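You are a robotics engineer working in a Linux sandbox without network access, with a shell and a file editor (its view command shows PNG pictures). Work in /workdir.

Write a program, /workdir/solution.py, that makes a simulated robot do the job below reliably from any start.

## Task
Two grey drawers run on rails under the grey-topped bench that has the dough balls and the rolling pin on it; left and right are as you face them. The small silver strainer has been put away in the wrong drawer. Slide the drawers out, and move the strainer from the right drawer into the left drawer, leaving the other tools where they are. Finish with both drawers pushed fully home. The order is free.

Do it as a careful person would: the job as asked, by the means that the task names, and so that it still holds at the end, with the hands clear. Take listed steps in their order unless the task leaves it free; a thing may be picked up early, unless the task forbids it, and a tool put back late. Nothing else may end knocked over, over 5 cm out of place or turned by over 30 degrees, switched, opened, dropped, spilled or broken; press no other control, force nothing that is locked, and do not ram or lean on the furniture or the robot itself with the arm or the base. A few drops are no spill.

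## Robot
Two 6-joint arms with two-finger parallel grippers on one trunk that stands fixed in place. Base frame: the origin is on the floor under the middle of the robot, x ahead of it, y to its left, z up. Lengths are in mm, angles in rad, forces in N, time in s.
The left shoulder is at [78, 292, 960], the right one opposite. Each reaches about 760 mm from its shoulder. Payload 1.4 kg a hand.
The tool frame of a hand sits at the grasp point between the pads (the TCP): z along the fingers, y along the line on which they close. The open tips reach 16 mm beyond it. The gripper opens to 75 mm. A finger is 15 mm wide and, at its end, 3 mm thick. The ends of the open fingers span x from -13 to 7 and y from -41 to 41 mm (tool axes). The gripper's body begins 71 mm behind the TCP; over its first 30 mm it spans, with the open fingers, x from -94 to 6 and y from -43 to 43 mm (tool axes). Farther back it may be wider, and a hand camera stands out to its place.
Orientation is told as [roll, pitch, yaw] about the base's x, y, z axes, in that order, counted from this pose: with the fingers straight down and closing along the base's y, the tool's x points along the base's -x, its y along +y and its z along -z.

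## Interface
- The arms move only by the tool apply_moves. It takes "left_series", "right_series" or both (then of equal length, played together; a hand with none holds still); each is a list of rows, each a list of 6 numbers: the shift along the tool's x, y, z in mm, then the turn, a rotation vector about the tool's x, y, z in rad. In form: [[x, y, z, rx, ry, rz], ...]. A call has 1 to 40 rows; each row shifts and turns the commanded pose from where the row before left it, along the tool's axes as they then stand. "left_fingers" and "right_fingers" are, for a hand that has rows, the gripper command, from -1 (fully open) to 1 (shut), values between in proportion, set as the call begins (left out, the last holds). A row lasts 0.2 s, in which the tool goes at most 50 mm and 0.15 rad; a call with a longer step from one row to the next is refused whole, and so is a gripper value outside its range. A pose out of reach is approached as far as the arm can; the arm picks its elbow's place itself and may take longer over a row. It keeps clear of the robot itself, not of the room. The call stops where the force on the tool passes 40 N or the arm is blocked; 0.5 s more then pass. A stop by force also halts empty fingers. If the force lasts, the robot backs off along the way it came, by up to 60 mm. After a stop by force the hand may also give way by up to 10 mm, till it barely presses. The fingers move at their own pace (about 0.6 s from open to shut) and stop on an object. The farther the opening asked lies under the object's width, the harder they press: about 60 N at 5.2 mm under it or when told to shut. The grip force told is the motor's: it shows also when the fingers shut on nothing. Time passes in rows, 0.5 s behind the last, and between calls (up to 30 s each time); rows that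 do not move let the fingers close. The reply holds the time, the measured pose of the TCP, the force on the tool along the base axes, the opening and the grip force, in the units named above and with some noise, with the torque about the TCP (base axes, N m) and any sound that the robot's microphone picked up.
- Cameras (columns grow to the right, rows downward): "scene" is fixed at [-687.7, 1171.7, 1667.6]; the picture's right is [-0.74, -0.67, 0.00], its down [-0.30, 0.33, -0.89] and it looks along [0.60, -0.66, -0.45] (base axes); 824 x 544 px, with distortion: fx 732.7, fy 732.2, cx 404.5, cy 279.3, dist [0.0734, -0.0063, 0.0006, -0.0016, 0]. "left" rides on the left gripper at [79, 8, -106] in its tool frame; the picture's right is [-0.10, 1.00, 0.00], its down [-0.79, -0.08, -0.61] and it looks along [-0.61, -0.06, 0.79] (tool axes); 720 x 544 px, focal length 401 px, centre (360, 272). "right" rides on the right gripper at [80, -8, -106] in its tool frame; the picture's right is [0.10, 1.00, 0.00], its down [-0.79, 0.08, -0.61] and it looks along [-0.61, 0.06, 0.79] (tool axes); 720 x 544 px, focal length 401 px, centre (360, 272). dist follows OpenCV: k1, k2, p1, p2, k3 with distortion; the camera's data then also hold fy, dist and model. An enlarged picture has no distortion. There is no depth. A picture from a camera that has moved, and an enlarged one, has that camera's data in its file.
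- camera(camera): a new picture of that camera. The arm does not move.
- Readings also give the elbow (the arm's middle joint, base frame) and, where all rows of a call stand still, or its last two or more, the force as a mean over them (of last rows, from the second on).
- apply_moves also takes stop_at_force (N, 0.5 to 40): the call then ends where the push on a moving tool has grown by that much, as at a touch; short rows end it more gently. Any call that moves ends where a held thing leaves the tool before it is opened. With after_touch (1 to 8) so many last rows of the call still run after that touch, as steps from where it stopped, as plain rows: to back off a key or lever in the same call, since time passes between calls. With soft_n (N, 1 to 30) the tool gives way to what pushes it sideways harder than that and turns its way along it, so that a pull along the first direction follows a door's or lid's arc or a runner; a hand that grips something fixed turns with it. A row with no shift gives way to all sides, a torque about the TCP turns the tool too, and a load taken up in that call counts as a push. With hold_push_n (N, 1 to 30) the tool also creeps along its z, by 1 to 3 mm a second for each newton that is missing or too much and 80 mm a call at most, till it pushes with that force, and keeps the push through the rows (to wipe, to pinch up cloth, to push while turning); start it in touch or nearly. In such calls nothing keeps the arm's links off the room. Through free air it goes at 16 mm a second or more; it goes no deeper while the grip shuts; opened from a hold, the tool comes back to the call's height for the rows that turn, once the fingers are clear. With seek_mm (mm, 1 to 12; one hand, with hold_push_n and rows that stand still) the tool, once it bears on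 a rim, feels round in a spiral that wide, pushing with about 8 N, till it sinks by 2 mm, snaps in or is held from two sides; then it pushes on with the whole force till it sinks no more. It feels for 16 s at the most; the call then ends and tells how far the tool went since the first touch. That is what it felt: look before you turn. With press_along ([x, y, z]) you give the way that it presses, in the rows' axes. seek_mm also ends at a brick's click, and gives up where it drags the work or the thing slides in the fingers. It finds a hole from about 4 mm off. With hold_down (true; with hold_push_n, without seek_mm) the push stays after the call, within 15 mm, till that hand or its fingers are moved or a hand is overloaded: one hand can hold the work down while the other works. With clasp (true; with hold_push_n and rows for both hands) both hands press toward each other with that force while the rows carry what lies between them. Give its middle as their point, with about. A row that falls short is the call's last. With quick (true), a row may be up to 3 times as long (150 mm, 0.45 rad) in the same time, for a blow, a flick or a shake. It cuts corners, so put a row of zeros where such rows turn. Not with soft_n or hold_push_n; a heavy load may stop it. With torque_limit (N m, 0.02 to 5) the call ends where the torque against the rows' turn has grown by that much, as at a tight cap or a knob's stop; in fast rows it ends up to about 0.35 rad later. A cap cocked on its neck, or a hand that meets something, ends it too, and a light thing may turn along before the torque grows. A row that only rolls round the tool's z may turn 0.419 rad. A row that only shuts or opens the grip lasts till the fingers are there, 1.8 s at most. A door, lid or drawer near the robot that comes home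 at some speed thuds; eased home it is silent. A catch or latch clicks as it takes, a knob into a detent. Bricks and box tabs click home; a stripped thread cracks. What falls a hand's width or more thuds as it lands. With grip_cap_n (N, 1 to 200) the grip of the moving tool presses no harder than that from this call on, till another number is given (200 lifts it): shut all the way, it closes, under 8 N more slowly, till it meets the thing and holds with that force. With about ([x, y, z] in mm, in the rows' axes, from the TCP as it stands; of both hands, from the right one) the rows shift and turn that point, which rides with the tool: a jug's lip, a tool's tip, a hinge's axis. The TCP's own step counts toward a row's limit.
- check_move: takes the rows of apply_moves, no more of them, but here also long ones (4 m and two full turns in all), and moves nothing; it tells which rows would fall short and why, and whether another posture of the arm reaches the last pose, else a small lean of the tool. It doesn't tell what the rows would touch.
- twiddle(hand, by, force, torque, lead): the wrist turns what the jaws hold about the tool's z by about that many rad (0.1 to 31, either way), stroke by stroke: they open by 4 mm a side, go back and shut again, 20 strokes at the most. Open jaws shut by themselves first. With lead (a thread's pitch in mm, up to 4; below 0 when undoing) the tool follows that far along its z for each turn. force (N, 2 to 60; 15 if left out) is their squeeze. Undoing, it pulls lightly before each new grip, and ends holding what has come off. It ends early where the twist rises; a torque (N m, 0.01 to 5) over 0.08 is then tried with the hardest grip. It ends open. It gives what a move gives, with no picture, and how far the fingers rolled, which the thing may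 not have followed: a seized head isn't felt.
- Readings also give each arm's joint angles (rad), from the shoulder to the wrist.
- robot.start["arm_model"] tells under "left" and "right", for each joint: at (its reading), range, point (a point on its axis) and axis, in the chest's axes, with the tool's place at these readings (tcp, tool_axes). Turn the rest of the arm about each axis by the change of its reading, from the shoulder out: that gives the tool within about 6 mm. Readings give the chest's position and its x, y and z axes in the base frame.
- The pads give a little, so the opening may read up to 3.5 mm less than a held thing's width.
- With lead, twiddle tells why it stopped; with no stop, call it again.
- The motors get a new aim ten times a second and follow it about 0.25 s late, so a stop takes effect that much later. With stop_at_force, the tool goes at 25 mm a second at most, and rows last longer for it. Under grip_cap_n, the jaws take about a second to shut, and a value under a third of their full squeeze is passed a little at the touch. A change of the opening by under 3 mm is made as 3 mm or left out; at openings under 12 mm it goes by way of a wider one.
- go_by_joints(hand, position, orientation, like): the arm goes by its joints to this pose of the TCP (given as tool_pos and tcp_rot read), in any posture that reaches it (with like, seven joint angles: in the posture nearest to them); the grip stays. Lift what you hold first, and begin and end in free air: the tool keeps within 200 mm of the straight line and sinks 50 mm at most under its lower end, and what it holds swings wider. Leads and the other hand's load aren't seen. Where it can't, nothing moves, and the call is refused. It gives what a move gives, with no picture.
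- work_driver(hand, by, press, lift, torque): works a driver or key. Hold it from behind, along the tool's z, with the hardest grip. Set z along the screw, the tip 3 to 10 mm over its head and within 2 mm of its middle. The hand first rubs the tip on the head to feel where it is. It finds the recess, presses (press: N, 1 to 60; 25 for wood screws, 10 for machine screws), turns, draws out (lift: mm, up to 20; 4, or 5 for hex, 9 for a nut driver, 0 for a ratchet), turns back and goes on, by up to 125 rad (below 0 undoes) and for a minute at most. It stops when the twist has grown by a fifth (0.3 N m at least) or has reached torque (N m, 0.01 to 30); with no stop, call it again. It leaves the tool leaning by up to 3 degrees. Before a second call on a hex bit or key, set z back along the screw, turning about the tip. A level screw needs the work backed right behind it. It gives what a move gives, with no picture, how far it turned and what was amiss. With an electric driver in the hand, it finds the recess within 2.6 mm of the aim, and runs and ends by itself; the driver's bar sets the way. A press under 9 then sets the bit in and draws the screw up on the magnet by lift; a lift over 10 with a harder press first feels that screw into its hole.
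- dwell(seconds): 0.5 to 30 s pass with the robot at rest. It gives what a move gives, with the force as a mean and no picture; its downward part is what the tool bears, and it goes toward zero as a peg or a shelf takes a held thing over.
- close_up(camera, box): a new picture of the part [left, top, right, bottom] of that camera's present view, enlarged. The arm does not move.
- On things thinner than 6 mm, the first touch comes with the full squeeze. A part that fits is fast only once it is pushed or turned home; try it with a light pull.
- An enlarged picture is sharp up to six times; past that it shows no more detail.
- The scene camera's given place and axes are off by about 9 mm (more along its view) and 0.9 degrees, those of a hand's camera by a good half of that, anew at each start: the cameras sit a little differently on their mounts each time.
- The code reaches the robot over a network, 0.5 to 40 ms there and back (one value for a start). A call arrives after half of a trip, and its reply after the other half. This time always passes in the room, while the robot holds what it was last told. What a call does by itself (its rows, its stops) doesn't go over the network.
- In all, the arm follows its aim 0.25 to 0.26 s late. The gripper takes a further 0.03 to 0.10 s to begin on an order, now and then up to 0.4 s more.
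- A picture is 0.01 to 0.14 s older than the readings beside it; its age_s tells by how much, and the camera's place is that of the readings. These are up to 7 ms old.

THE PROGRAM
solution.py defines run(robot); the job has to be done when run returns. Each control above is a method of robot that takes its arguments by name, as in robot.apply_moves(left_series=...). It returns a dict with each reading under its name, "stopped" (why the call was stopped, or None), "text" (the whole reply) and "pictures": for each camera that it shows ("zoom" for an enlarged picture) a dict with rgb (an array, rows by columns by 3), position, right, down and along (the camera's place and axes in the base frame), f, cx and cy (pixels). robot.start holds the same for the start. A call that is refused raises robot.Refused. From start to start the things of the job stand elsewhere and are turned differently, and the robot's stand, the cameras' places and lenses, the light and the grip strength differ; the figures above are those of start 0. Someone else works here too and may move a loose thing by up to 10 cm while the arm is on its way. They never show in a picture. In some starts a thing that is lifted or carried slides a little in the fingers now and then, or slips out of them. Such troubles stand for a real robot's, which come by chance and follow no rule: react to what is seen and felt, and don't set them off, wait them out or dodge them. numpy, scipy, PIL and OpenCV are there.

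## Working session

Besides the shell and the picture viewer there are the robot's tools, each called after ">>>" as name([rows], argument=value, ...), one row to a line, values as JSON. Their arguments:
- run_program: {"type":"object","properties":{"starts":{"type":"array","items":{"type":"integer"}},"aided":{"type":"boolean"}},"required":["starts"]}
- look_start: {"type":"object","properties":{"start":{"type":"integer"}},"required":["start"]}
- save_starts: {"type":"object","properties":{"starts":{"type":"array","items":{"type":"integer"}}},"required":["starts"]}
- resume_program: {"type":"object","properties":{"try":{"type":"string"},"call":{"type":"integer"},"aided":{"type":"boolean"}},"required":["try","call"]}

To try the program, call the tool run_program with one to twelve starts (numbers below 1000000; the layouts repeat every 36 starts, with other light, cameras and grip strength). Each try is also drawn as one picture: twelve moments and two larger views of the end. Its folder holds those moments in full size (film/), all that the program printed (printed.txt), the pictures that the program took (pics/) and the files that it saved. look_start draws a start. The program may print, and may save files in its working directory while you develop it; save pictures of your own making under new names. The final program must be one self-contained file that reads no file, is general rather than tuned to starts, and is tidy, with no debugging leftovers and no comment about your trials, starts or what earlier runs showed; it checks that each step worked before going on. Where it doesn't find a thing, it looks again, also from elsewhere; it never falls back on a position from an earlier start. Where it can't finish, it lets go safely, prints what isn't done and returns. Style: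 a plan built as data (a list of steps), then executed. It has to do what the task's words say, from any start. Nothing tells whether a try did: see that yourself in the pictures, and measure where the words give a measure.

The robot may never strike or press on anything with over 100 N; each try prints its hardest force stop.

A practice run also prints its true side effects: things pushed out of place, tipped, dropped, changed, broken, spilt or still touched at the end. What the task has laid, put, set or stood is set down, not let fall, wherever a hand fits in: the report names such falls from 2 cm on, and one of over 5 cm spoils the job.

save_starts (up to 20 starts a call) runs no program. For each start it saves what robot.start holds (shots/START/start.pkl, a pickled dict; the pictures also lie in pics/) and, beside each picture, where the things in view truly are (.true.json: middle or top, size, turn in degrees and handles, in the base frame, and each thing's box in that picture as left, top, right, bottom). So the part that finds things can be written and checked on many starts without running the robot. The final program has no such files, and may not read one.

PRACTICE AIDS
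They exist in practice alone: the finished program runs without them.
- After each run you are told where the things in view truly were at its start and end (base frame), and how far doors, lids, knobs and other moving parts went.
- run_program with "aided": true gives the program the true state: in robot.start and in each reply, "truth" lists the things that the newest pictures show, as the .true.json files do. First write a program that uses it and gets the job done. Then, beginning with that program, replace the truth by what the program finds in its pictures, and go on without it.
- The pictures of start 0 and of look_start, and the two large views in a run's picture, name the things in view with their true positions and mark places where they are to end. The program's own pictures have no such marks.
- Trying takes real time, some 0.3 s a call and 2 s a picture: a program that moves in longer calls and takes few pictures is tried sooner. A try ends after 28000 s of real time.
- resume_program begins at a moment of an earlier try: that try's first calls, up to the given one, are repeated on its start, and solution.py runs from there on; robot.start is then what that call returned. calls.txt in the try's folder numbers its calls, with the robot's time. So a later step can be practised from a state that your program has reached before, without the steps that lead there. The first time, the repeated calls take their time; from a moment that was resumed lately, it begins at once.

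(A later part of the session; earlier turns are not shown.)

```bash
cd /workdir; grep -n "STRAINER\|TRANSFER\|PEEK\|SIGHT\|TROUBLE" runs/025_start1064/log.txt | cut -c1-220; echo; awk '/^TRANSFER/{n++} n>=2' runs/025_start1064/log.txt | cut -c1-215 | head -150
```

```text
93:STRAINER [11, 12, 13, 14] [-12.3  71.6 729. ] -5 [13.  -0.2 55.8] [-1.   0.1] 0.27 0.28 3.7s
94:STRAINER [11, 12, 13, 14] [ 97.5  43.3 697.3] -120 [ -0.1  -0.1 -57.3] [-0.3  0.1] 0.31 0.39 2.7s
95:STRAINER [15, 16, 17, 18] [   9.4 -176.3  731.8] -5 [14.3 -0.2 55.5] [ 1.8 -0.1] 0.57 0.62 3.7s
96:STRAINER [15, 16, 17, 18] [  49.3 -169.1  698.5] -98 [  0.3  -1.2 -57.3] [0.3 0. ] 0.33 0.37 2.7s
97:TRANSFER 5.09 right width 14 [-58.4   0.    6.6] z [ 3.4  0.  -9.4] out [-85.   0.  55.] to [ -16.4 -156.   730. ] 10 in [-50.   0.  70.] 15.6s
111:PEEK 21 [ 1.5 -1.3  0.7] [-0.4 -0.  -0.5] 0.65 0.74 [317.1, 316.6] [635.0, -222.0, 720.0] -6.0 3 [694.0, 745.0]
112:  SIGHT True [-1.6  0.9 -0.7]
122:PEEK 22 [ 3.  -0.6 -0.1] [-0.3  0.9 -0.5] 0.52 0.73 [317.1, 316.6] [635.0, -222.0, 720.0] -6.0 3 [694.0, 745.0]
123:  SIGHT True [-2.9  0.2 -0.8]
215:STRAINER [23, 24, 25, 26] [  2.7  83.3 729.7] -132 [13.5  0.1 55.7] [-0.3 -0.3] 0.27 0.29 3.5s
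216:STRAINER [23, 24, 25, 26] [ 97.7  41.8 697.3] -111 [ -0.    0.  -57.3] [-0.2 -0.2] 0.30 0.37 2.6s
217:STRAINER [27, 28, 29, 30] [ -21.7 -153.7  729.7] 11 [13.4 -0.2 55.7] [-0.3 -0.1] 0.60 0.62 3.4s
218:STRAINER [27, 28, 29, 30] [  -3.9 -155.7  699. ] 9 [  0.1   1.3 -57.3] [0.8 1.1] 0.39 0.40 2.7s
219:TRANSFER 4.77 right width 14 [-57.8   0.    6.8] z [ 2.6  0.  -9.7] out [-50.   0.  70.] to [-185.2 -188.   730. ] -80 in [ 0.  0. 70.] 16.5s
232:PEEK 33 [-14.6  13.5 -17.6] [ 0.   0.2 -0.5] 0.48 0.54 [317.1, 316.6] [549.0, -209.0, 720.0] 11.0 3 [694.0, 745.0]
233:TROUBLE in sight_strainer the strainer is no longer where it was seen
270:STRAINER [34, 35, 36, 37] [ -2.4  81.5 729.7] -134 [13.4  0.3 55.7] [-0.3 -0.1] 0.27 0.29 3.5s
271:STRAINER [34, 35, 36, 37] [ 98.4  43.7 697.6] -110 [ -0.1  -0.2 -57.3] [-0.1  0.3] 0.30 0.36 2.4s
272:STRAINER [38, 39, 40, 41] [ -77.2 -150.   731.2] 10 [14.  -0.2 55.6] [ 1.2 -0. ] 0.65 0.66 3.2s
273:STRAINER [38, 39, 40, 41] [ -68.4 -149.9  706. ] 9 [  2.9   0.6 -57.2] [6.8 1.4] 0.48 0.49 2.4s
274:TRANSFER 4.72 right width 4 [ -2.4 -33.7   3.1] z [ 6.   1.7 -7.8] out [ 0.  0. 70.] to [-193.9  260.   731.9] 70 in [ 0.  0. 70.] 14.6s
288:PEEK 44 [-0.8 -1.9  1.5] [ 0.2  1.  -0.8] 0.43 0.61 [317.1, 316.6] [549.0, -209.0, 720.0] 11.0 3 [694.0, 745.0]
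289:  SIGHT True [ 1.2  1.9 -1.4]
293:PEEK 45 [-1.4 -1.4 -0.6] [ 1.6 -0.1 -0. ] 0.53 0.66 [317.1, 316.6] [549.0, -209.0, 720.0] 11.0 3 [694.0, 745.0]
294:  SIGHT True [1.4 1.4 1.6]
376:STRAINER [46, 47, 48, 49] [-199.7  238.7  730.2] 69 [13.6 -0.1 55.7] [0.2 0.1] 0.62 0.68 3.1s
377:STRAINER [46, 47, 48, 49] [-192.2  239.9  701. ] 64 [ -5.1  -0.4 -57.1] [ 0.6 15.7] 0.49 0.54 2.5s

TRANSFER 4.77 right width 14 [-57.8   0.    6.8] z [ 2.6  0.  -9.7] out [-50.   0.  70.] to [-185.2 -188.   730. ] -80 in [ 0.  0. 70.] 16.5s
  r 324.7 0 [-244.7 -256.6  931.3] lag [-0.8  0.  -0.1] [-0.   0.1 -0. ] F [-2.2 -0.3 -0.1] op 75.0 0.1
  r 329.7 21 [-194.6 -131.5  848. ] lag [ 0.6 -0.7  2.9] [ 0.4 -0.3  0.1] F [-11.1  -4.5  -0.6] op 75.0 0.2
LOOK 31 right good [0, 38, 33] 0.78 0.78 corr [-1.   3.1  1.5] [0.5 2.1 0.1] off [ 2.3 -1.6 -4.6] slides [318.4 318.3] [317.1, 316.6] [607.0, -213.0, 720.0] 9.0 3 [694.0, 745.0]
  r 331.2 0 [-194.8 -128.6  849.9] lag [ 0.8 -0.3  0.4] [ 0.  -0.1 -0.2] F [ 0.3 -0.7  0.8] op 75.0 0.0
  r 335.8 19 [-130.3 -163.9  834.7] lag [-1.8  0.9  0. ] [-0.3  0.5 -0.2] F [-1.1  0.3 -0.1] op 75.0 0.0
LOOK 32 right good [0, 0, 81] 0.77 0.76 corr [ 4.2 -2.2  2.5] [ 2.3  0.  -0.9] off [-1.9  0.6 -7.1] slides [318.4 318.3] [317.1, 316.6] [607.0, -213.0, 720.0] 9.0 3 [694.0, 745.0]
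  r 339.0 4 [-125.5 -166.2  835.7] lag [-1.2  0.8 -1.5] [-0.1  0.  -0.2] F [ 2.9  0.7 -0.2] op 36.9 0.1
  r 340.0 2 [-124.1 -165.7  833.8] lag [0.9 0.9 7.3] [-0.3 -0.4  0. ] F [-1.9 -0.1  1.8] op 36.9 0.0
  r 341.1 3 [-126.  -166.   817.5] lag [1.  0.4 7.1] [-0.1 -0.8 -0. ] F [-0.4 -0.2  2.5] op 36.9 0.0
  r 342.3 3 [-126.9 -165.9  805.4] lag [ 1.4 -0.2  7.7] [-0.4 -0.7  0. ] F [-0.4  0.   1.7] op 36.9 0.1
  r 343.2 2 [-126.7 -164.   793.2] lag [2.9 0.9 7.4] [-0.1 -0.9  0.3] F [4.  0.2 2.4] op 36.9 0.0
  follow miss [1.7 0.8 0.5]
PEEK 33 [-14.6  13.5 -17.6] [ 0.   0.2 -0.5] 0.48 0.54 [317.1, 316.6] [549.0, -209.0, 720.0] 11.0 3 [694.0, 745.0]
TROUBLE in sight_strainer the strainer is no longer where it was seen
  r 344.4 0 [-127.1 -163.7  793.1] lag [-0.4  0.3 -0.1] [-0.1  0.1  0.1] F [-0.2 -0.5 -0.6] op 36.9 0.0
  r 345.9 4 [-127.1 -163.7  793. ] lag [-0.4  0.3 -0.2] [-0.1  0.1  0.1] F [-0.8 -0.8 -0.6] op 26.0 0.1
  r 346.7 1 [-129.5 -164.4  792.2] lag [-1.5  0.7 -0.7] [-0.1 -0.3  0.1] F [-7.8 -0.2  0.1] op 26.0 0.0
  r 347.6 2 [-133.2 -165.5  794.6] lag [ -5.8  -0.2 -12.7] [-0.3  1.2  0.1] F [-0.2  0.1 -2.6] op 26.0 0.2
  r 348.8 3 [-129.4 -164.7  817.3] lag [ -4.9   0.2 -11.3] [-0.3  0.8  0.1] F [ 0.3  0.  -2.2] op 26.0 0.0
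  r 349.7 2 [-127.8 -164.5  834.9] lag [-3.8  0.4 -9.7] [-0.3  0.7  0.1] F [ 0.8  0.4 -2.9] op 26.0 0.1
  follow miss [0.6 0.3 0.2]
  r 350.8 0 [-127.3 -163.5  834.6] lag [ 0.5  1.  -0.3] [ 0.  -0.1  0.1] F [-3.7 -0.4  0.1] op 26.0 0.0
  r 354.8 16 [-399.9 -377.6 1032.5] lag [ 0.6  1.9 -4.6] [ 0.6  0.6 -0.1] F [ 1.8 -0.6 -0.6] op 26.0 0.0
  l 355.6 0 [-402.1  479.5 1028.8] lag [1.1 0.3 0.9] [ 0.1 -0.1 -0.1] F [1.  2.5 1.5] op 74.7 0.0
  l 359.3 15 [-249.5  182.2  932.1] lag [-0.4  2.2  0.2] [ 0.1 -0.6 -0.1] F [-8.   3.6 -2.4] op 74.7 0.0
LOOK 34 left good [63, 6, 118] 0.90 0.90 corr [0.7 0.6 2.9] [ 0.4 -0.2 -0.4] off [-0.7 -0.8  0.1] slides [319.6 318.3] [317.1, 316.6] [549.0, -209.0, 720.0] 11.0 3 [694.0, 745.0]
  l 361.0 0 [-248.   182.9  936.2] lag [0.8 0.1 1.3] [-0.  -0.2  0. ] F [ 1.9 -0.5  0.6] op 74.7 0.0
  l 363.2 7 [-244.9  251.7  935.9] lag [-0.2 -1.1  2.1] [ 0.1 -0.4  0.2] F [-2.1 -1.4  0. ] op 74.7 0.1
LOOK 35 left good [93, 24, 91] 0.79 0.80 corr [-0.9 -2.5  1.7] [0.4 0.5 0.1] off [ 0.2  1.7 -1.6] slides [319.  318.3] [317.1, 316.6] [549.0, -209.0, 720.0] 11.0 3 [694.0, 745.0]
  l 364.8 0 [-245.4  248.7  938.2] lag [ 0.4 -0.5  0.6] [ 0.1 -0.1 -0.2] F [ 0.2 -0.2  0.8] op 74.7 0.0
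  l 369.4 19 [-155.8  188.3  942.5] lag [-1.   0.5  2.8] [ 0.3 -0.8 -0.4] F [-3.9  0.4 -1.2] op 74.7 0.1
LOOK 36 left good [20, 0, 102] 0.88 0.88 corr [-0.6 -0.5 -4. ] [-0.3  0.1 -0. ] off [0.8 2.2 2.4] slides [319.  318.3] [317.1, 316.6] [549.0, -209.0, 720.0] 11.0 3 [694.0, 745.0]
  l 370.9 0 [-156.8  187.8  939.6] lag [-0.4  0.1  1.1] [ 0.1 -0.1 -0.1] F [ 1.9 -0.5  0.1] op 74.7 0.2
  l 372.9 6 [-239.7  121.7  950.2] lag [ 0.8 -1.2 -2.6] [ 0.1  0.4 -0.1] F [ 7.7 -3.2  2.1] op 74.7 0.0
LOOK 37 left good [82, 0, 109] 0.81 0.81 corr [0.6 3.  0.4] [ 0.2 -0.6  0. ] off [ 0.3 -0.8  2. ] slides [319.  318.3] [317.1, 316.6] [549.0, -209.0, 720.0] 11.0 3 [694.0, 745.0]
  l 374.8 0 [-240.2  124.7  949.9] lag [-1.   0.  -0.7] [ 0.   0.3 -0.1] F [-2.9  1.4 -1.7] op 74.7 0.0
  l 379.6 20 [-403.7  480.6 1027.7] lag [ 0.4 -1.3 -0.3] [-0.1 -0.2 -0. ] F [-3.8 -2.5 -2.8] op 74.7 0.0
  r 380.3 0 [-399.1 -378.  1033.4] lag [ 0.8 -0.4  0.9] [-0.1 -0.2  0. ] F [ 0.8 -0.5  1.2] op 26.0 0.1
  r 383.6 13 [-251.8 -179.   931.9] lag [-2.8  1.   0. ] [-0.2 -0.3  0.4] F [-8.1 -0.4 -3.1] op 26.0 0.0
  r 385.4 4 [-251.  -179.6  932.2] lag [-2.   0.4  0.3] [-0.1 -0.4  0.2] F [-2.8 -0.2 -0.3] op 74.4 0.1
LOOK 38 right good [20, 70, 134] 0.90 0.90 corr [-0.1  2.  -4.4] [-0.7 -0.2 -0.4] off [-1.8 -1.3 -2.7] slides [319.  315.9] [317.1, 316.6] [549.0, -209.0, 720.0] 11.0 3 [694.0, 745.0]
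  r 387.0 0 [-251.2 -177.6  927.8] lag [-0.1  0.1  0. ] [-0.1  0.   0.1] F [ 0.  -0.4 -0.2] op 74.4 0.1
  r 390.4 13 [-240.  -124.2  948.8] lag [ 0.4 -1.4 -3.9] [-0.5  0.2  0.5] F [3.9 0.9 0.9] op 74.4 0.0
LOOK 39 right good [0, 91, 75] 0.72 0.72 corr [-3.  -1.1 -1.1] [-0.4  0.2 -0.1] off [ 1.3 -0.3 -1.6] slides [319. 316.] [317.1, 316.6] [549.0, -209.0, 720.0] 11.0 3 [694.0, 745.0]
  r 391.9 0 [-243.2 -125.4  947.4] lag [-0.2 -0.1 -0.3] [-0.1  0.1  0.1] F [0.8 0.3 0.3] op 74.4 0.0
  r 393.9 6 [-152.1 -189.1  914.8] lag [-0.4 -0.1  2.9] [-0.5 -0.  -0.2] F [-11.    0.9  -2.2] op 74.4 0.1
LOOK 40 right good [0, 10, 63] 0.68 0.67 corr [-2.5 -2.4  0.4] [ 0.2 -0.5 -0.1] off [ 3.8  2.1 -2. ] slides [319. 316.] [317.1, 316.6] [549.0, -209.0, 720.0] 11.0 3 [694.0, 745.0]
  r 395.3 0 [-154.7 -191.   915.2] lag [-0.1  0.5  0. ] [-0. -0. -0.] F [-5.8  1.1 -1.7] op 74.4 0.1
  r 399.7 18 [-245.3 -252.3  935.9] lag [-0.7  0.5  2.2] [ 0.3 -0.2 -0.2] F [-7.5  0.6 -1.9] op 74.4 0.0
LOOK 41 right good [34, 107, 85] 0.88 0.88 corr [ 3.6 -0.6  1. ] [-0.1 -0.   0.2] off [ 0.2  2.7 -3.1] slides [318.9 316.8] [317.1, 316.6] [549.0, -209.0, 720.0] 11.0 3 [694.0, 745.0]
STRAINER [34, 35, 36, 37] [ -2.4  81.5 729.7] -134 [13.4  0.3 55.7] [-0.3 -0.1] 0.27 0.29 3.5s
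STRAINER [34, 35, 36, 37] [ 98.4  43.7 697.6] -110 [ -0.1  -0.2 -57.3] [-0.1  0.3] 0.30 0.36 2.4s
STRAINER [38, 39, 40, 41] [ -77.2 -150.   731.2] 10 [14.  -0.2 55.6] [ 1.2 -0. ] 0.65 0.66 3.2s
STRAINER [38, 39, 40, 41] [ -68.4 -149.9  706. ] 9 [  2.9   0.6 -57.2] [6.8 1.4] 0.48 0.49 2.4s
TRANSFER 4.72 right width 4 [ -2.4 -33.7   3.1] z [ 6.   1.7 -7.8] out [ 0.  0. 70.] to [-193.9  260.   731.9] 70 in [ 0.  0. 70.] 14.6s
  r 428.8 0 [-240.9 -252.3  936.8] lag [ 0.9  0.6 -0.2] [ 0.1 -0.2  0. ] F [ 4.9 -0.2  2.4] op 74.4 0.0
  r 433.4 19 [-166.3  242.5  862.6] lag [ 0.8 -1.6  5.1] [-0.1 -0.  -0.6] F [-10.  -10.9   0.3] op 74.4 0.0
LOOK 42 right good [8, 0, 80] 0.86 0.85 corr [ 0.9 -0.1  3.5] [ 0.9 -0.8  0.4] off [-0.7  2.9 -6.6] slides [318.9 316.8] [317.1, 316.6]
  r 434.8 0 [-165.1  241.9  866.8] lag [ 0.3 -0.5  0.7] [ 0.1 -0.1 -0.1] F [-1.1 -0.8  0.2] op 74.4 0.1
  r 439.2 17 [ -73.3 -185.4  845.9] lag [ 1.  -1.7  0.2] [-0.5 -0.2 -0.1] F [-5.5  0.  -2.3] op 74.4 0.2
LOOK 43 right good [0, 0, 143] 0.77 0.83 corr [-11.2  -5.5   4.7] [ 1.5  1.2 -1.2] off [ 10.5   8.3 -11.3] slides [318.9 316.8] [317.1, 316.6] [549.0, -209.0, 720.0] 11.0 3 [694.0, 745.0]
  r 442.4 4 [ -83.8 -189.7  852.1] lag [ 1.7 -0.6  1.7] [ 0.  -0.1 -0.1] F [-2.1  0.1  1. ] op 26.4 0.0
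  r 443.4 2 [ -80.9 -189.3  846.9] lag [ 2.7 -1.4  6.2] [-0.3 -0.5 -0.1] F [0.2 0.2 2.2] op 26.4 0.1
  r 444.5 3 [ -78.7 -187.8  836.1] lag [ 3.6 -1.6  7.7] [-0.3 -0.6 -0.1] F [-0.1  0.9  2.2] op 26.4 0.1
  r 445.4 2 [ -78.2 -186.   823.3] lag [ 3.  -1.4  6.6] [-0.2 -0.6 -0.2] F [ 0.7 -1.3  2.1] op 26.4 0.1
  r 446.4 2 [ -77.2 -184.8  812.8] lag [ 2.1 -1.4  5.9] [-0.4 -0.3 -0. ] F [-0.5 -1.   3.6] op 26.4 0.0
  r 447.3 2 [ -75.7 -184.8  803. ] lag [ 1.1 -2.6  5.5] [-0.5 -0.4 -0.4] F [ 2.9 -0.3  1.4] op 26.4 0.0
  follow miss [-1.4 -1.2 -0.7]
PEEK 44 [-0.8 -1.9  1.5] [ 0.2  1.  -0.8] 0.43 0.61 [317.1, 316.6] [549.0, -209.0, 720.0] 11.0 3 [694.0, 745.0]
  SIGHT True [ 1.2  1.9 -1.4]
  r 448.7 2 [ -73.6 -182.2  791.2] lag [ 1.9 -1.5  6.5] [-0.5 -0.6 -0.4] F [-3.5 -0.2  2.8] op 26.4 0.0
  r 449.9 3 [ -73.7 -181.9  778.9] lag [ 2.2 -0.2  6.3] [-0.4 -0.5 -0.2] F [-4.7 -0.1  3.9] op 26.4 0.2
  follow miss [0.7 1.7 0.2]
PEEK 45 [-1.4 -1.4 -0.6] [ 1.6 -0.1 -0. ] 0.53 0.66 [317.1, 316.6] [549.0, -209.0, 720.0] 11.0 3 [694.0, 745.0]
  SIGHT True [1.4 1.4 1.6]
  r 451.0 1 [ -72.9 -183.   780. ] lag [3.6 0.4 7.7] [-0.3 -0.8 -0.3] F [2.7 1.1 1.4] op 26.4 0.0
  r 452.2 3 [ -74.  -183.   767.1] lag [3.4 0.8 6.8] [-0.1 -0.6 -0.1] F [ 0.9 -0.1  2.3] op 26.4 0.1
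  r 453.1 2 [ -76.3 -184.3  753.9] lag [ 1.3 -0.1  4.7] [-0.1 -0.  -0.1] F [-2.2  0.2  1.8] op 26.4 0.1
  r 454.1 2 [ -78.7 -184.2  741.5] lag [-2.3 -0.3  2.2] [-0.2  0.3 -0.1] F [-3.8  1.5  2.4] op 26.4 0.2
  r 455.0 2 [ -75.8 -184.4  732.7] lag [-2.1 -0.9  2.6] [-0.2  0.3 -0.1] F [-7.7 -0.1  4.5] op 26.4 0.1
  follow miss [-1.5 -0.7 -1. ]
  r 456.9 4 [ -74.2 -183.9  733.3] lag [-0.5 -0.4  3.2] [-0.1 -0.2 -0.1] F [-2.2  0.3  2. ] op 5.3 32.6
  r 457.7 0 [ -74.1 -184.   733.8] lag [ 0.1 -0.1  0.5] [0. 0. 0.] F [-0.4 -0.2 -2.1] op 5.3 31.8
  r 458.6 2 [ -77.5 -183.6  734.9] lag [-3.2  0.2 -9.6] [-0.1  0.8 -0.1] F [ 3.5  1.3 -3.8] op 5.3 32.4
  r 459.8 3 [ -75.2 -183.6  753.5] lag [-2.9  0.3 -8.3] [-0.1  0.6 -0. ] F [ 3.1  0.9 -3.8] op 5.3 32.6
  r 460.9 3 [ -75.4 -183.5  765.5] lag [-3.7  0.5 -9.2] [-0.1  0.7 -0. ] F [ 3.4  0.7 -2.9] op 5.3 32.8
  r 462.1 3 [ -75.3 -184.   777.1] lag [-4.2  0.  -9.9] [-0.1  0.8 -0. ] F [ 0.6  0.1 -3.4] op 5.3 32.9
  follow miss [-1.  -0.3 -1.6]
  r 463.0 2 [ -75.8 -183.9  784.5] lag [ -5.    0.  -11.4] [-0.2  1.1 -0.1] F [ 1.5  0.2 -3.2] op 5.3 32.2
  r 463.9 2 [ -76.4 -183.9  793.2] lag [ -6.4  -0.1 -12.4] [-0.1  1.3 -0.1] F [ 0.   0.6 -2.8] op 5.3 32.4
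  r 464.9 2 [ -74.8 -182.8  803.4] lag [ -6.2   0.8 -12.1] [-0.2  1.2  0. ] F [ 3.4 -0.3 -4.3] op 5.3 32.4
  follow miss [-0.5  0.9 -0.3]
  r 465.8 2 [ -74.  -183.7  812.9] lag [ -5.6   0.1 -13.1] [-0.1  1.3 -0.1] F [-1.7  0.  -2.8] op 5.3 32.3
  r 466.8 2 [ -74.  -183.4  823.9] lag [ -5.3   0.2 -13.3] [-0.2  1.2 -0.1] F [-0.4 -0.6 -3.8] op 5.3 32.3
  r 467.7 2 [ -73.9 -183.9  835.7] lag [ -5.   -0.2 -12.5] [-0.2  1.2 -0.1] F [ 0.1  0.  -2.8] op 5.3 32.3
  r 468.7 2 [ -74.1 -183.9  845.4] lag [ -5.   -0.2 -13. ] [-0.2  1.2 -0.1] F [ 3.3  0.  -4.1] op 5.3 32.4
  follow miss [ 0.2 -0.2 -0.3]
  r 469.6 2 [ -68.9 -157.4  846.3] lag [-1.3 -2.3 -8.6] [-0.3  0.9 -0.4] F [ 6.8  0.8 -2.4] op 5.3 32.4
  r 470.6 2 [ -78.4 -129.8  844.9] lag [-1.8 -2.5 -8.7] [-0.3  1.1 -0.4] F [ 7.1  1.1 -2.7] op 5.3 32.0
  r 471.5 2 [ -85.9 -102.7  844.9] lag [-1.9 -2.5 -9.1] [-0.3  1.1 -0.6] F [ 1.7 -0.1 -1.5] op 5.3 32.9
  r 472.4 2 [-93.8 -76.  847. ] lag [-2.6 -2.6 -8.2] [-0.3  1.1 -0.5] F [-0.2 -0.7 -1.4] op 5.3 32.6
  r 473.5 2 [-99.7 -48.2 853. ] lag [-2.  -1.5 -3. ] [-0.1  0.4 -0.4] F [-7.4 -2.2  0.1] op 5.3 32.5
  r 474.4 2 [-104.5  -23.1  857.1] lag [ 0.3 -2.3  3. ] [-0.1 -0.3 -0.6] F [-5.8 -1.3  0.4] op 5.3 32.4
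  r 475.4 2 [-113.9    2.6  852.8] lag [-0.8 -3.3  2.3] [-0.3  0.1 -0.5] F [-6.3 -2.1  0.8] op 5.3 32.2
  r 476.3 2 [-119.4   28.4  853.1] lag [ 0.6 -4.7  2.8] [-0.1 -0.3 -0.5] F [-2.6 -0.9  0.7] op 5.3 32.4
  follow miss [ 1.4 -1.9  1.5]
  r 477.3 2 [-126.5   57.4  853.8] lag [-0.6 -2.7  3. ] [ 0.3  0.2 -0.2] F [-7.5 -3.   0. ] op 5.3 32.3
  r 478.2 2 [-132.1   84.6  854.3] lag [-0.8 -1.2  3. ] [ 0.4 -0.  -0.1] F [-3.4 -2.4  1.6] op 5.3 32.7
  r 479.1 2 [-136.8  109.7  855.4] lag [-0.1 -1.7  3.7] [ 0.3 -0.  -0.4] F [-5.4 -3.3 -0.6] op 5.3 32.4
  r 480.1 2 [-143.4  137.1  855.5] lag [-0.5 -1.   3.7] [ 0.2 -0.1 -0.2] F [-9.  -6.2 -0.6] op 5.3 31.5
  r 481.0 2 [-150.6  163.4  855.8] lag [-1.8 -1.1  3.6] [ 0.4  0.2 -0.2] F [-10.7  -8.1   0.4] op 5.3 32.4
  r 482.0 2 [-155.4  190.6  857.2] lag [-1.5 -0.8  4.4] [ 0.5  0.3 -0.1] F [-8.8 -7.4  0. ] op 5.3 32.6
  r 482.9 2 [-159.5  216.3  857.5] lag [ 0.3 -1.9  4.7] [ 0.5  0.1 -0.2] F [-12.1 -11.5  -0.1] op 5.3 32.0
  r 483.9 2 [-167.1  244.5  859. ] lag [-0.4 -1.2  6. ] [ 0.4  0.2 -0. ] F [ -9.9 -10.3  -0.3] op 5.3 32.1
  follow miss [-0.   0.3  1.6]
  r 484.8 2 [-167.   245.4  851.4] lag [-0.3 -0.2  9.3] [ 0.4  0.2 -0. ] F [-4.  -4.4  0.3] op 5.3 32.1
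  r 486.0 3 [-165.5  246.6  845.9] lag [ 1.3  1.7 16.7] [ 1.  -0.4 -0.1] F [1.9 0.4 2.5] op 5.6 33.5
  r 487.1 3 [-163.4  247.6  838.8] lag [ 4.3  4.1 25.7] [ 1.8 -1.1 -0.1] F [-1.1 -0.8  4.3] op 5.9 34.8
  r 488.8 3 [-161.7  248.5  828.2] lag [ 8.3  7.1 32.8] [ 2.6 -1.9 -0.2] F [0.2 0.3 5.9] op 6.2 33.2
  follow miss [ 5.4  4.3 12.8]
  r 489.7 2 [-160.9  248.3  825.3] lag [10.4  8.  39.3] [ 2.9 -2.1 -0.2] F [1.4 0.1 7. ] op 6.5 34.4
  r 490.5 1 [-160.8  248.4  823.5] lag [13.1  9.7 34.2] [ 3.5 -2.8 -0.3] F [5.8 4.8 4.8] op 6.8 35.9
  r 491.9 2 [-163.7  246.1  812.4] lag [13.8  9.7 32.5] [ 3.6 -2.9 -0.3] F [3.  1.8 3.5] op 6.8 30.4
  r 492.9 2 [-163.9  245.8  809.3] lag [16.1 11.  38.9] [ 3.9 -3.3 -0.3] F [4.8 3.5 4.7] op 6.8 31.9
  follow miss [ 3.2  1.6 18.9]
  r 493.8 2 [-164.   245.9  808.6] lag [16.6 11.4 48.8] [ 3.9 -3.2 -0.2] F [ 0.9 -0.8  8.2] op 6.8 32.0
  r 494.8 2 [-164.   245.8  809.1] lag [17.3 11.8 41.1] [ 4.3 -3.5 -0.2] F [6.1 4.3 5.5] op 7.1 32.2
  r 495.7 2 [-164.1  246.2  807.3] lag [18.4 12.8 49.9] [ 4.5 -3.6 -0.5] F [3.9 1.1 8.8] op 7.1 32.6
  r 496.6 2 [-164.8  246.9  804.3] lag [19.  14.5 57.5] [ 5.1 -3.5 -0.6] F [ 1.4 -1.7 11.6] op 7.4 34.7
  r 497.6 2 [-166.7  250.1  792.9] lag [18.4 19.3 56.7] [ 5.9 -3.8 -0.4] F [ 0.  -1.3 10.1] op 6.8 31.4
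  r 498.6 2 [-166.8  251.   791.7] lag [18.7 23.8 66.2] [ 6.6 -4.  -0.1] F [-1.1 -1.  10.5] op 7.1 32.8
  follow miss [ 0.3  6.8 46.2]
  r 499.3 0 [-166.3  252.6  795. ] lag [0.5 1.6 3.3] [ 0.8  0.4 -0.2] F [-5.2 -5.2  1.4] op 6.5 31.1
  r 500.9 4 [-165.6  252.4  795.3] lag [1.2 1.4 3.6] [ 0.6 -0.  -0.3] F [1.1 1.2 1.3] op 16.7 0.1
  r 501.6 1 [-167.1  248.3  796.4] lag [0.4 1.4 7.1] [ 0.6 -0.2  0.1] F [-6.3 -5.5  2. ] op 16.7 0.1
  r 502.4 1 [-167.5  245.1  791.3] lag [0.3 2.3 6.6] [ 1.  -0.4  0.2] F [-0.9 -1.1  0.1] op 16.7 0.0
  r 503.3 2 [-170.4  241.6  788.9] lag [-2.8 -0.6 -7.8] [-0.1  0.7  0.3] F [ 1.9  1.9 -2.3] op 16.7 0.1
  r 504.4 3 [-169.9  240.4  801.4] lag [ -4.3  -3.4 -16.2] [-0.6  1.1  0.2] F [-0.7  0.3 -2.5] op 16.7 0.0
  r 505.6 3 [-167.3  243.6  823.7] lag [ -3.4  -2.4 -16.3] [-0.6  1.1  0.2] F [ 3.1  3.3 -3. ] op 16.7 0.1
  r 506.5 2 [-167.   244.3  841.6] lag [ -3.2  -2.1 -15.8] [-0.5  1.   0.3] F [-1.  -0.4 -2.8] op 16.7 0.1
  r 507.5 2 [-167.   244.4  854. ] lag [ -3.1  -1.9 -18.5] [-0.6  1.2  0.3] F [ 0.7  0.2 -2.6] op 16.7 0.1
  follow miss [ 0.1  0.2 -3.4]
  r 508.6 0 [-166.9  244.4  853.4] lag [ 0.1  0.  -0.6] [ 0.  -0.1  0. ] F [5.6 7.4 0.4] op 16.7 0.1
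  r 514.7 26 [-401.5 -379.3 1035.4] lag [ 0.3  2.4 -1.2] [ 0.1 -0.2 -0.3] F [-3.1  2.6 -3.1] op 16.7 0.1
  l 515.4 0 [-402.4  481.3 1027.8] lag [1.4 0.7 0.1] [ 0.1 -0.  -0.1] F [0.9 1.  1.7] op 74.7 0.0
  l 519.2 15 [-250.6  183.1  931.7] lag [-1.   3.1 -0.2] [-0.  -0.5  0.1] F [-5.9  3.3 -2.5] op 74.7 0.1
LOOK 46 left good [63, 6, 119] 0.91 0.91 corr [ 1.  -0.   1.7] [ 0.4 -0.4 -0.2] off [-0.8 -0.7  0.3] slides [319.2 316.8] [317.1, 316.6] [455.0, 146.0, 720.0] 69.0 3 [694.0, 745.0]
  l 521.0 0 [-248.8  183.2  934.3] lag [0.7 0.2 0.9] [-0.  -0.2  0. ] F [ 1.3 -0.3  0.3] op 74.7 0.1
  l 523.1 7 [-245.6  252.2  935. ] lag [-0.4 -0.6  1.2] [ 0.2 -0.4  0.3] F [-6.2  1.4 -1.9] op 74.7 0.0
```

View /workdir/runs/025_start1064/film.png

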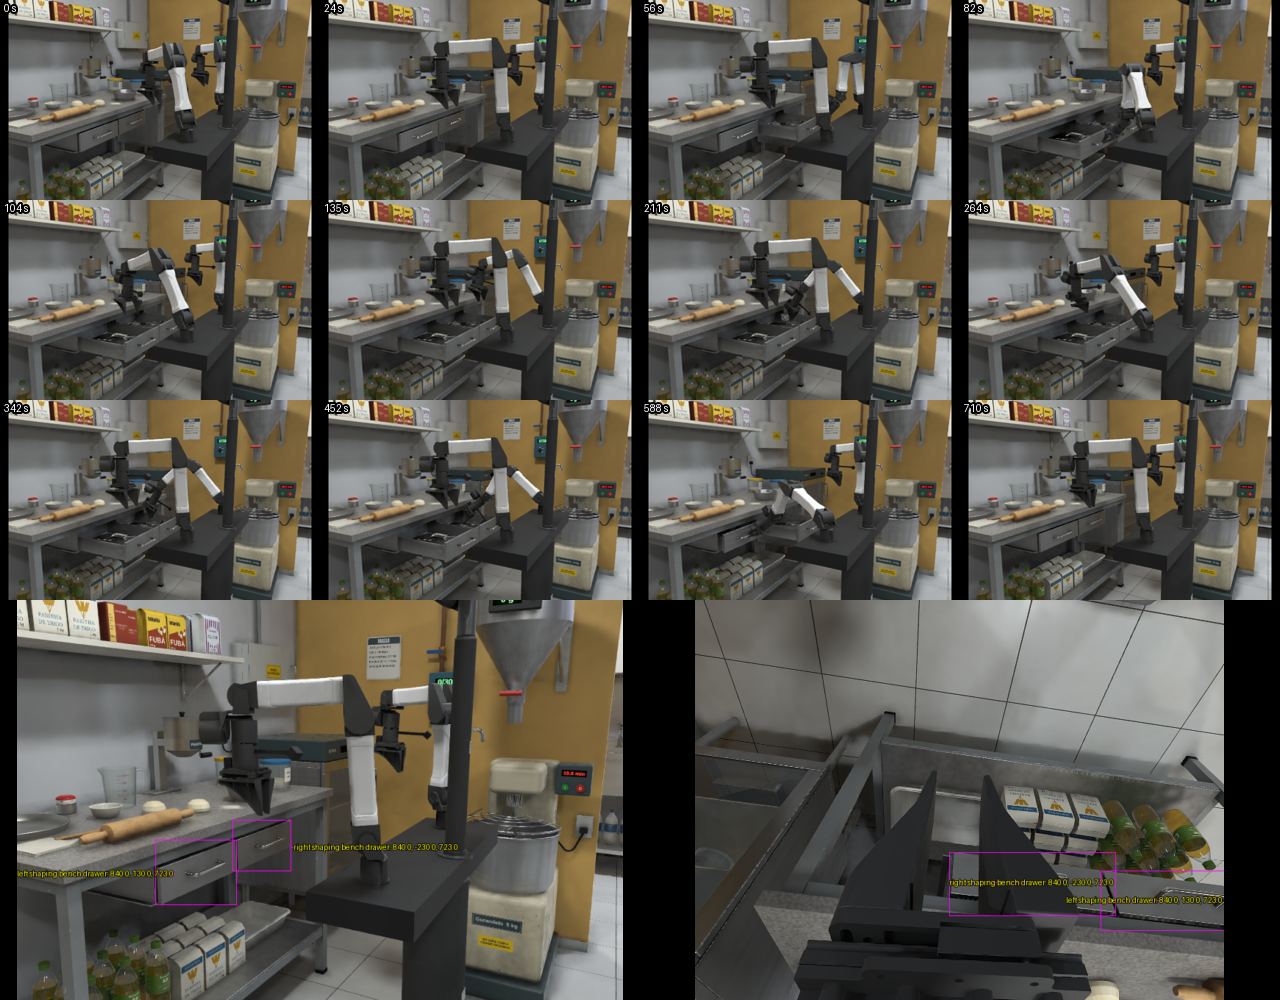

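```bash
cd /workdir/dev; wc -l *.py | tail -80 | grep -E "_(head|base|view|bench|strainer|arm|plan|job|debug)"; cat e_arm.py
```

```text
    77 z_debug.py

# ---------------------------------------------------------------------------------------------
# The arms
# ---------------------------------------------------------------------------------------------

OPEN = 75.0


class Trouble(Exception):
    """A step went otherwise than planned."""


class Arm:
    """Moves one hand, and keeps track of how its readings relate to the bench.

    The hand's orientation is read some degrees wrong and its place a few mm, so the two are
    related to the bench separately, and anew with every picture.
    """

    def __init__(self, robot, hand):
        self.robot, self.hand, self.reply, self.aim = robot, hand, robot.start, None
        self.bench, self.bench_turn, self.offset = np.eye(4), np.eye(3), np.zeros(3)
        self.mount_error = np.zeros(3)
        self.offsets = [self.offset]  # all that the pictures of the bench have shown so far
        self.mishaps = []  # the poses in which something went wrong

    def read(self, name):
        return self.reply[f"{self.hand}_{name}"]

    @property
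    def reading(self):
        rotation = Rotation.from_euler("xyz", self.read("tcp_rot")).as_matrix()
        return pose(rotation @ FINGERS_DOWN, self.read("tool_pos"))

    def as_read(self, poses):
        """What the readings say when the tool is in these poses of the bench frame."""
        positions = poses[..., :3, 3] @ self.bench[:3, :3].T + self.bench[:3, 3] + self.offset
        return poses_of(self.bench_turn @ poses[..., :3, :3], positions)

    def as_true(self, reading):
        position = (reading[:3, 3] - self.offset - self.bench[:3, 3]) @ self.bench[:3, :3]
        return pose(self.bench_turn.T @ reading[:3, :3], position)

    @property
    def pose(self):
        return self.as_true(self.reading)

    def learn(self, reading, true):
        self.bench_turn = reading[:3, :3] @ true[:3, :3].T
        self.offset = reading[:3, 3] - (self.bench @ true)[:3, 3]

    def take_view(self):
        picture = self.robot.camera(camera=self.hand)["pictures"][self.hand]
        return view_of(picture, self.reading, self.read("opening"), self.mount_error)

    def take_aim(self):
        """Makes the present pose the commanded one: the arm is eased, and rows count from here."""
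        self.aim = self.reading
        with suppress(self.robot.Refused):
            self.reply = self.robot.go_by_joints(
                hand=self.hand, position=self.read("tool_pos"), orientation=self.read("tcp_rot"),
                like=self.read("joint angles"))

    def command(self, aims):
        """Commands these poses in turn, as far as they are in reach. True if all are."""
        for first in range(0, len(aims), 40):
            chunk = np.array([self.aim, *aims[first:first + 40]])
            steps = np.linalg.inv(chunk[:-1]) @ chunk[1:]
            rows = np.c_[steps[:, :3, 3], turn_vector(steps[:, :3, :3])].tolist()
            verdict = self.robot.check_move(**{f"{self.hand}_series": rows})["text"]
            short = re.search(r"fall short: rows? (\d+)", verdict)
            rows = rows[:int(short[1]) - 1] if short else rows
            if rows:
                self.run_rows(rows, chunk[len(rows)])
            if short:
                return False
        return True

    def run_rows(self, rows, aim, **options):
        self.reply = self.robot.apply_moves(**{f"{self.hand}_series": rows}, **options)
        self.aim = aim
        why = "it leant on something" if "leant on" in self.reply["text"] else self.reply["stopped"]
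        if why:
            self.take_aim()
            raise Trouble(f"the {self.hand} arm was stopped: {why}")

    def set_fingers(self, opening, **options):
        """Returns the opening at which the fingers come to rest."""
        options[f"{self.hand}_fingers"] = 1 - 2 * opening / OPEN
        self.run_rows([[0] * 6] * 4, self.aim, **options)
        return self.read("opening")

    def go_as_read(self, readings, step=STRIDE):
        if not self.command(through([self.aim, *readings], step)):
            raise Trouble(f"the {self.hand} arm can't reach")

    def go(self, path, step=STRIDE):
        """Moves through poses of the bench frame, by at most step in each row."""
        self.go_as_read(self.as_read(np.array(path)), step)

    def follow(self, path, step=12.0):
        """Moves through poses of the bench frame step by step, leading the aim by as much as the
        soft joints lag."""
        start = pose(self.aim[:3, :3], self.reading[:3, 3])
        lead = self.aim[:3, 3] - start[:3, 3]
        for wanted in through([start, *self.as_read(np.array(path))], step)[1:]:
            if not self.command(between(self.aim, shifted(wanted, lead), step / 2)):
                self.go_as_read([wanted], step / 2)
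            lead = np.clip(lead + 0.6 * (wanted[:3, 3] - self.reading[:3, 3]), -20, 20)

    def drag(self, way, distance, to_stop):
        """Drags what the hand holds along a way of the bench frame; if there is a stop at that
        distance, slowly up to it. Tells whether the thing came to a stop."""
        way, start = self.bench[:3, :3] @ way, self.reading[:3, 3]
        gone, lag, stalls, stopped = 0.0, 0.0, 0, False
        while gone < distance + (25 if to_stop else -3) and not stopped:
            rest = distance - gone
            nudge = np.clip(lag / 5, 1.5, 3)  # an arm that lags little soon presses hard
            stroke, step = (rest - 20, 10) if rest > 30 else (nudge, 0.5) if to_stop else (rest, 3)
            if not self.command(between(self.aim, shifted(self.aim, stroke * way), step)):
                break
            gain = (self.reading[:3, 3] - start) @ way - gone
            gone += gain
            lag = (self.aim - self.reading)[:3, 3] @ way
            force = np.linalg.norm(self.read("wrist_force"))
            taut = gone > 15 or force > 27 or lag > 45
            stalls = stalls + 1 if taut and gain < 0.4 * stroke else 0
            stopped = stalls >= (2 if not to_stop else 1 if force > 29 else 3)
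        self.take_aim()
        return stopped
```

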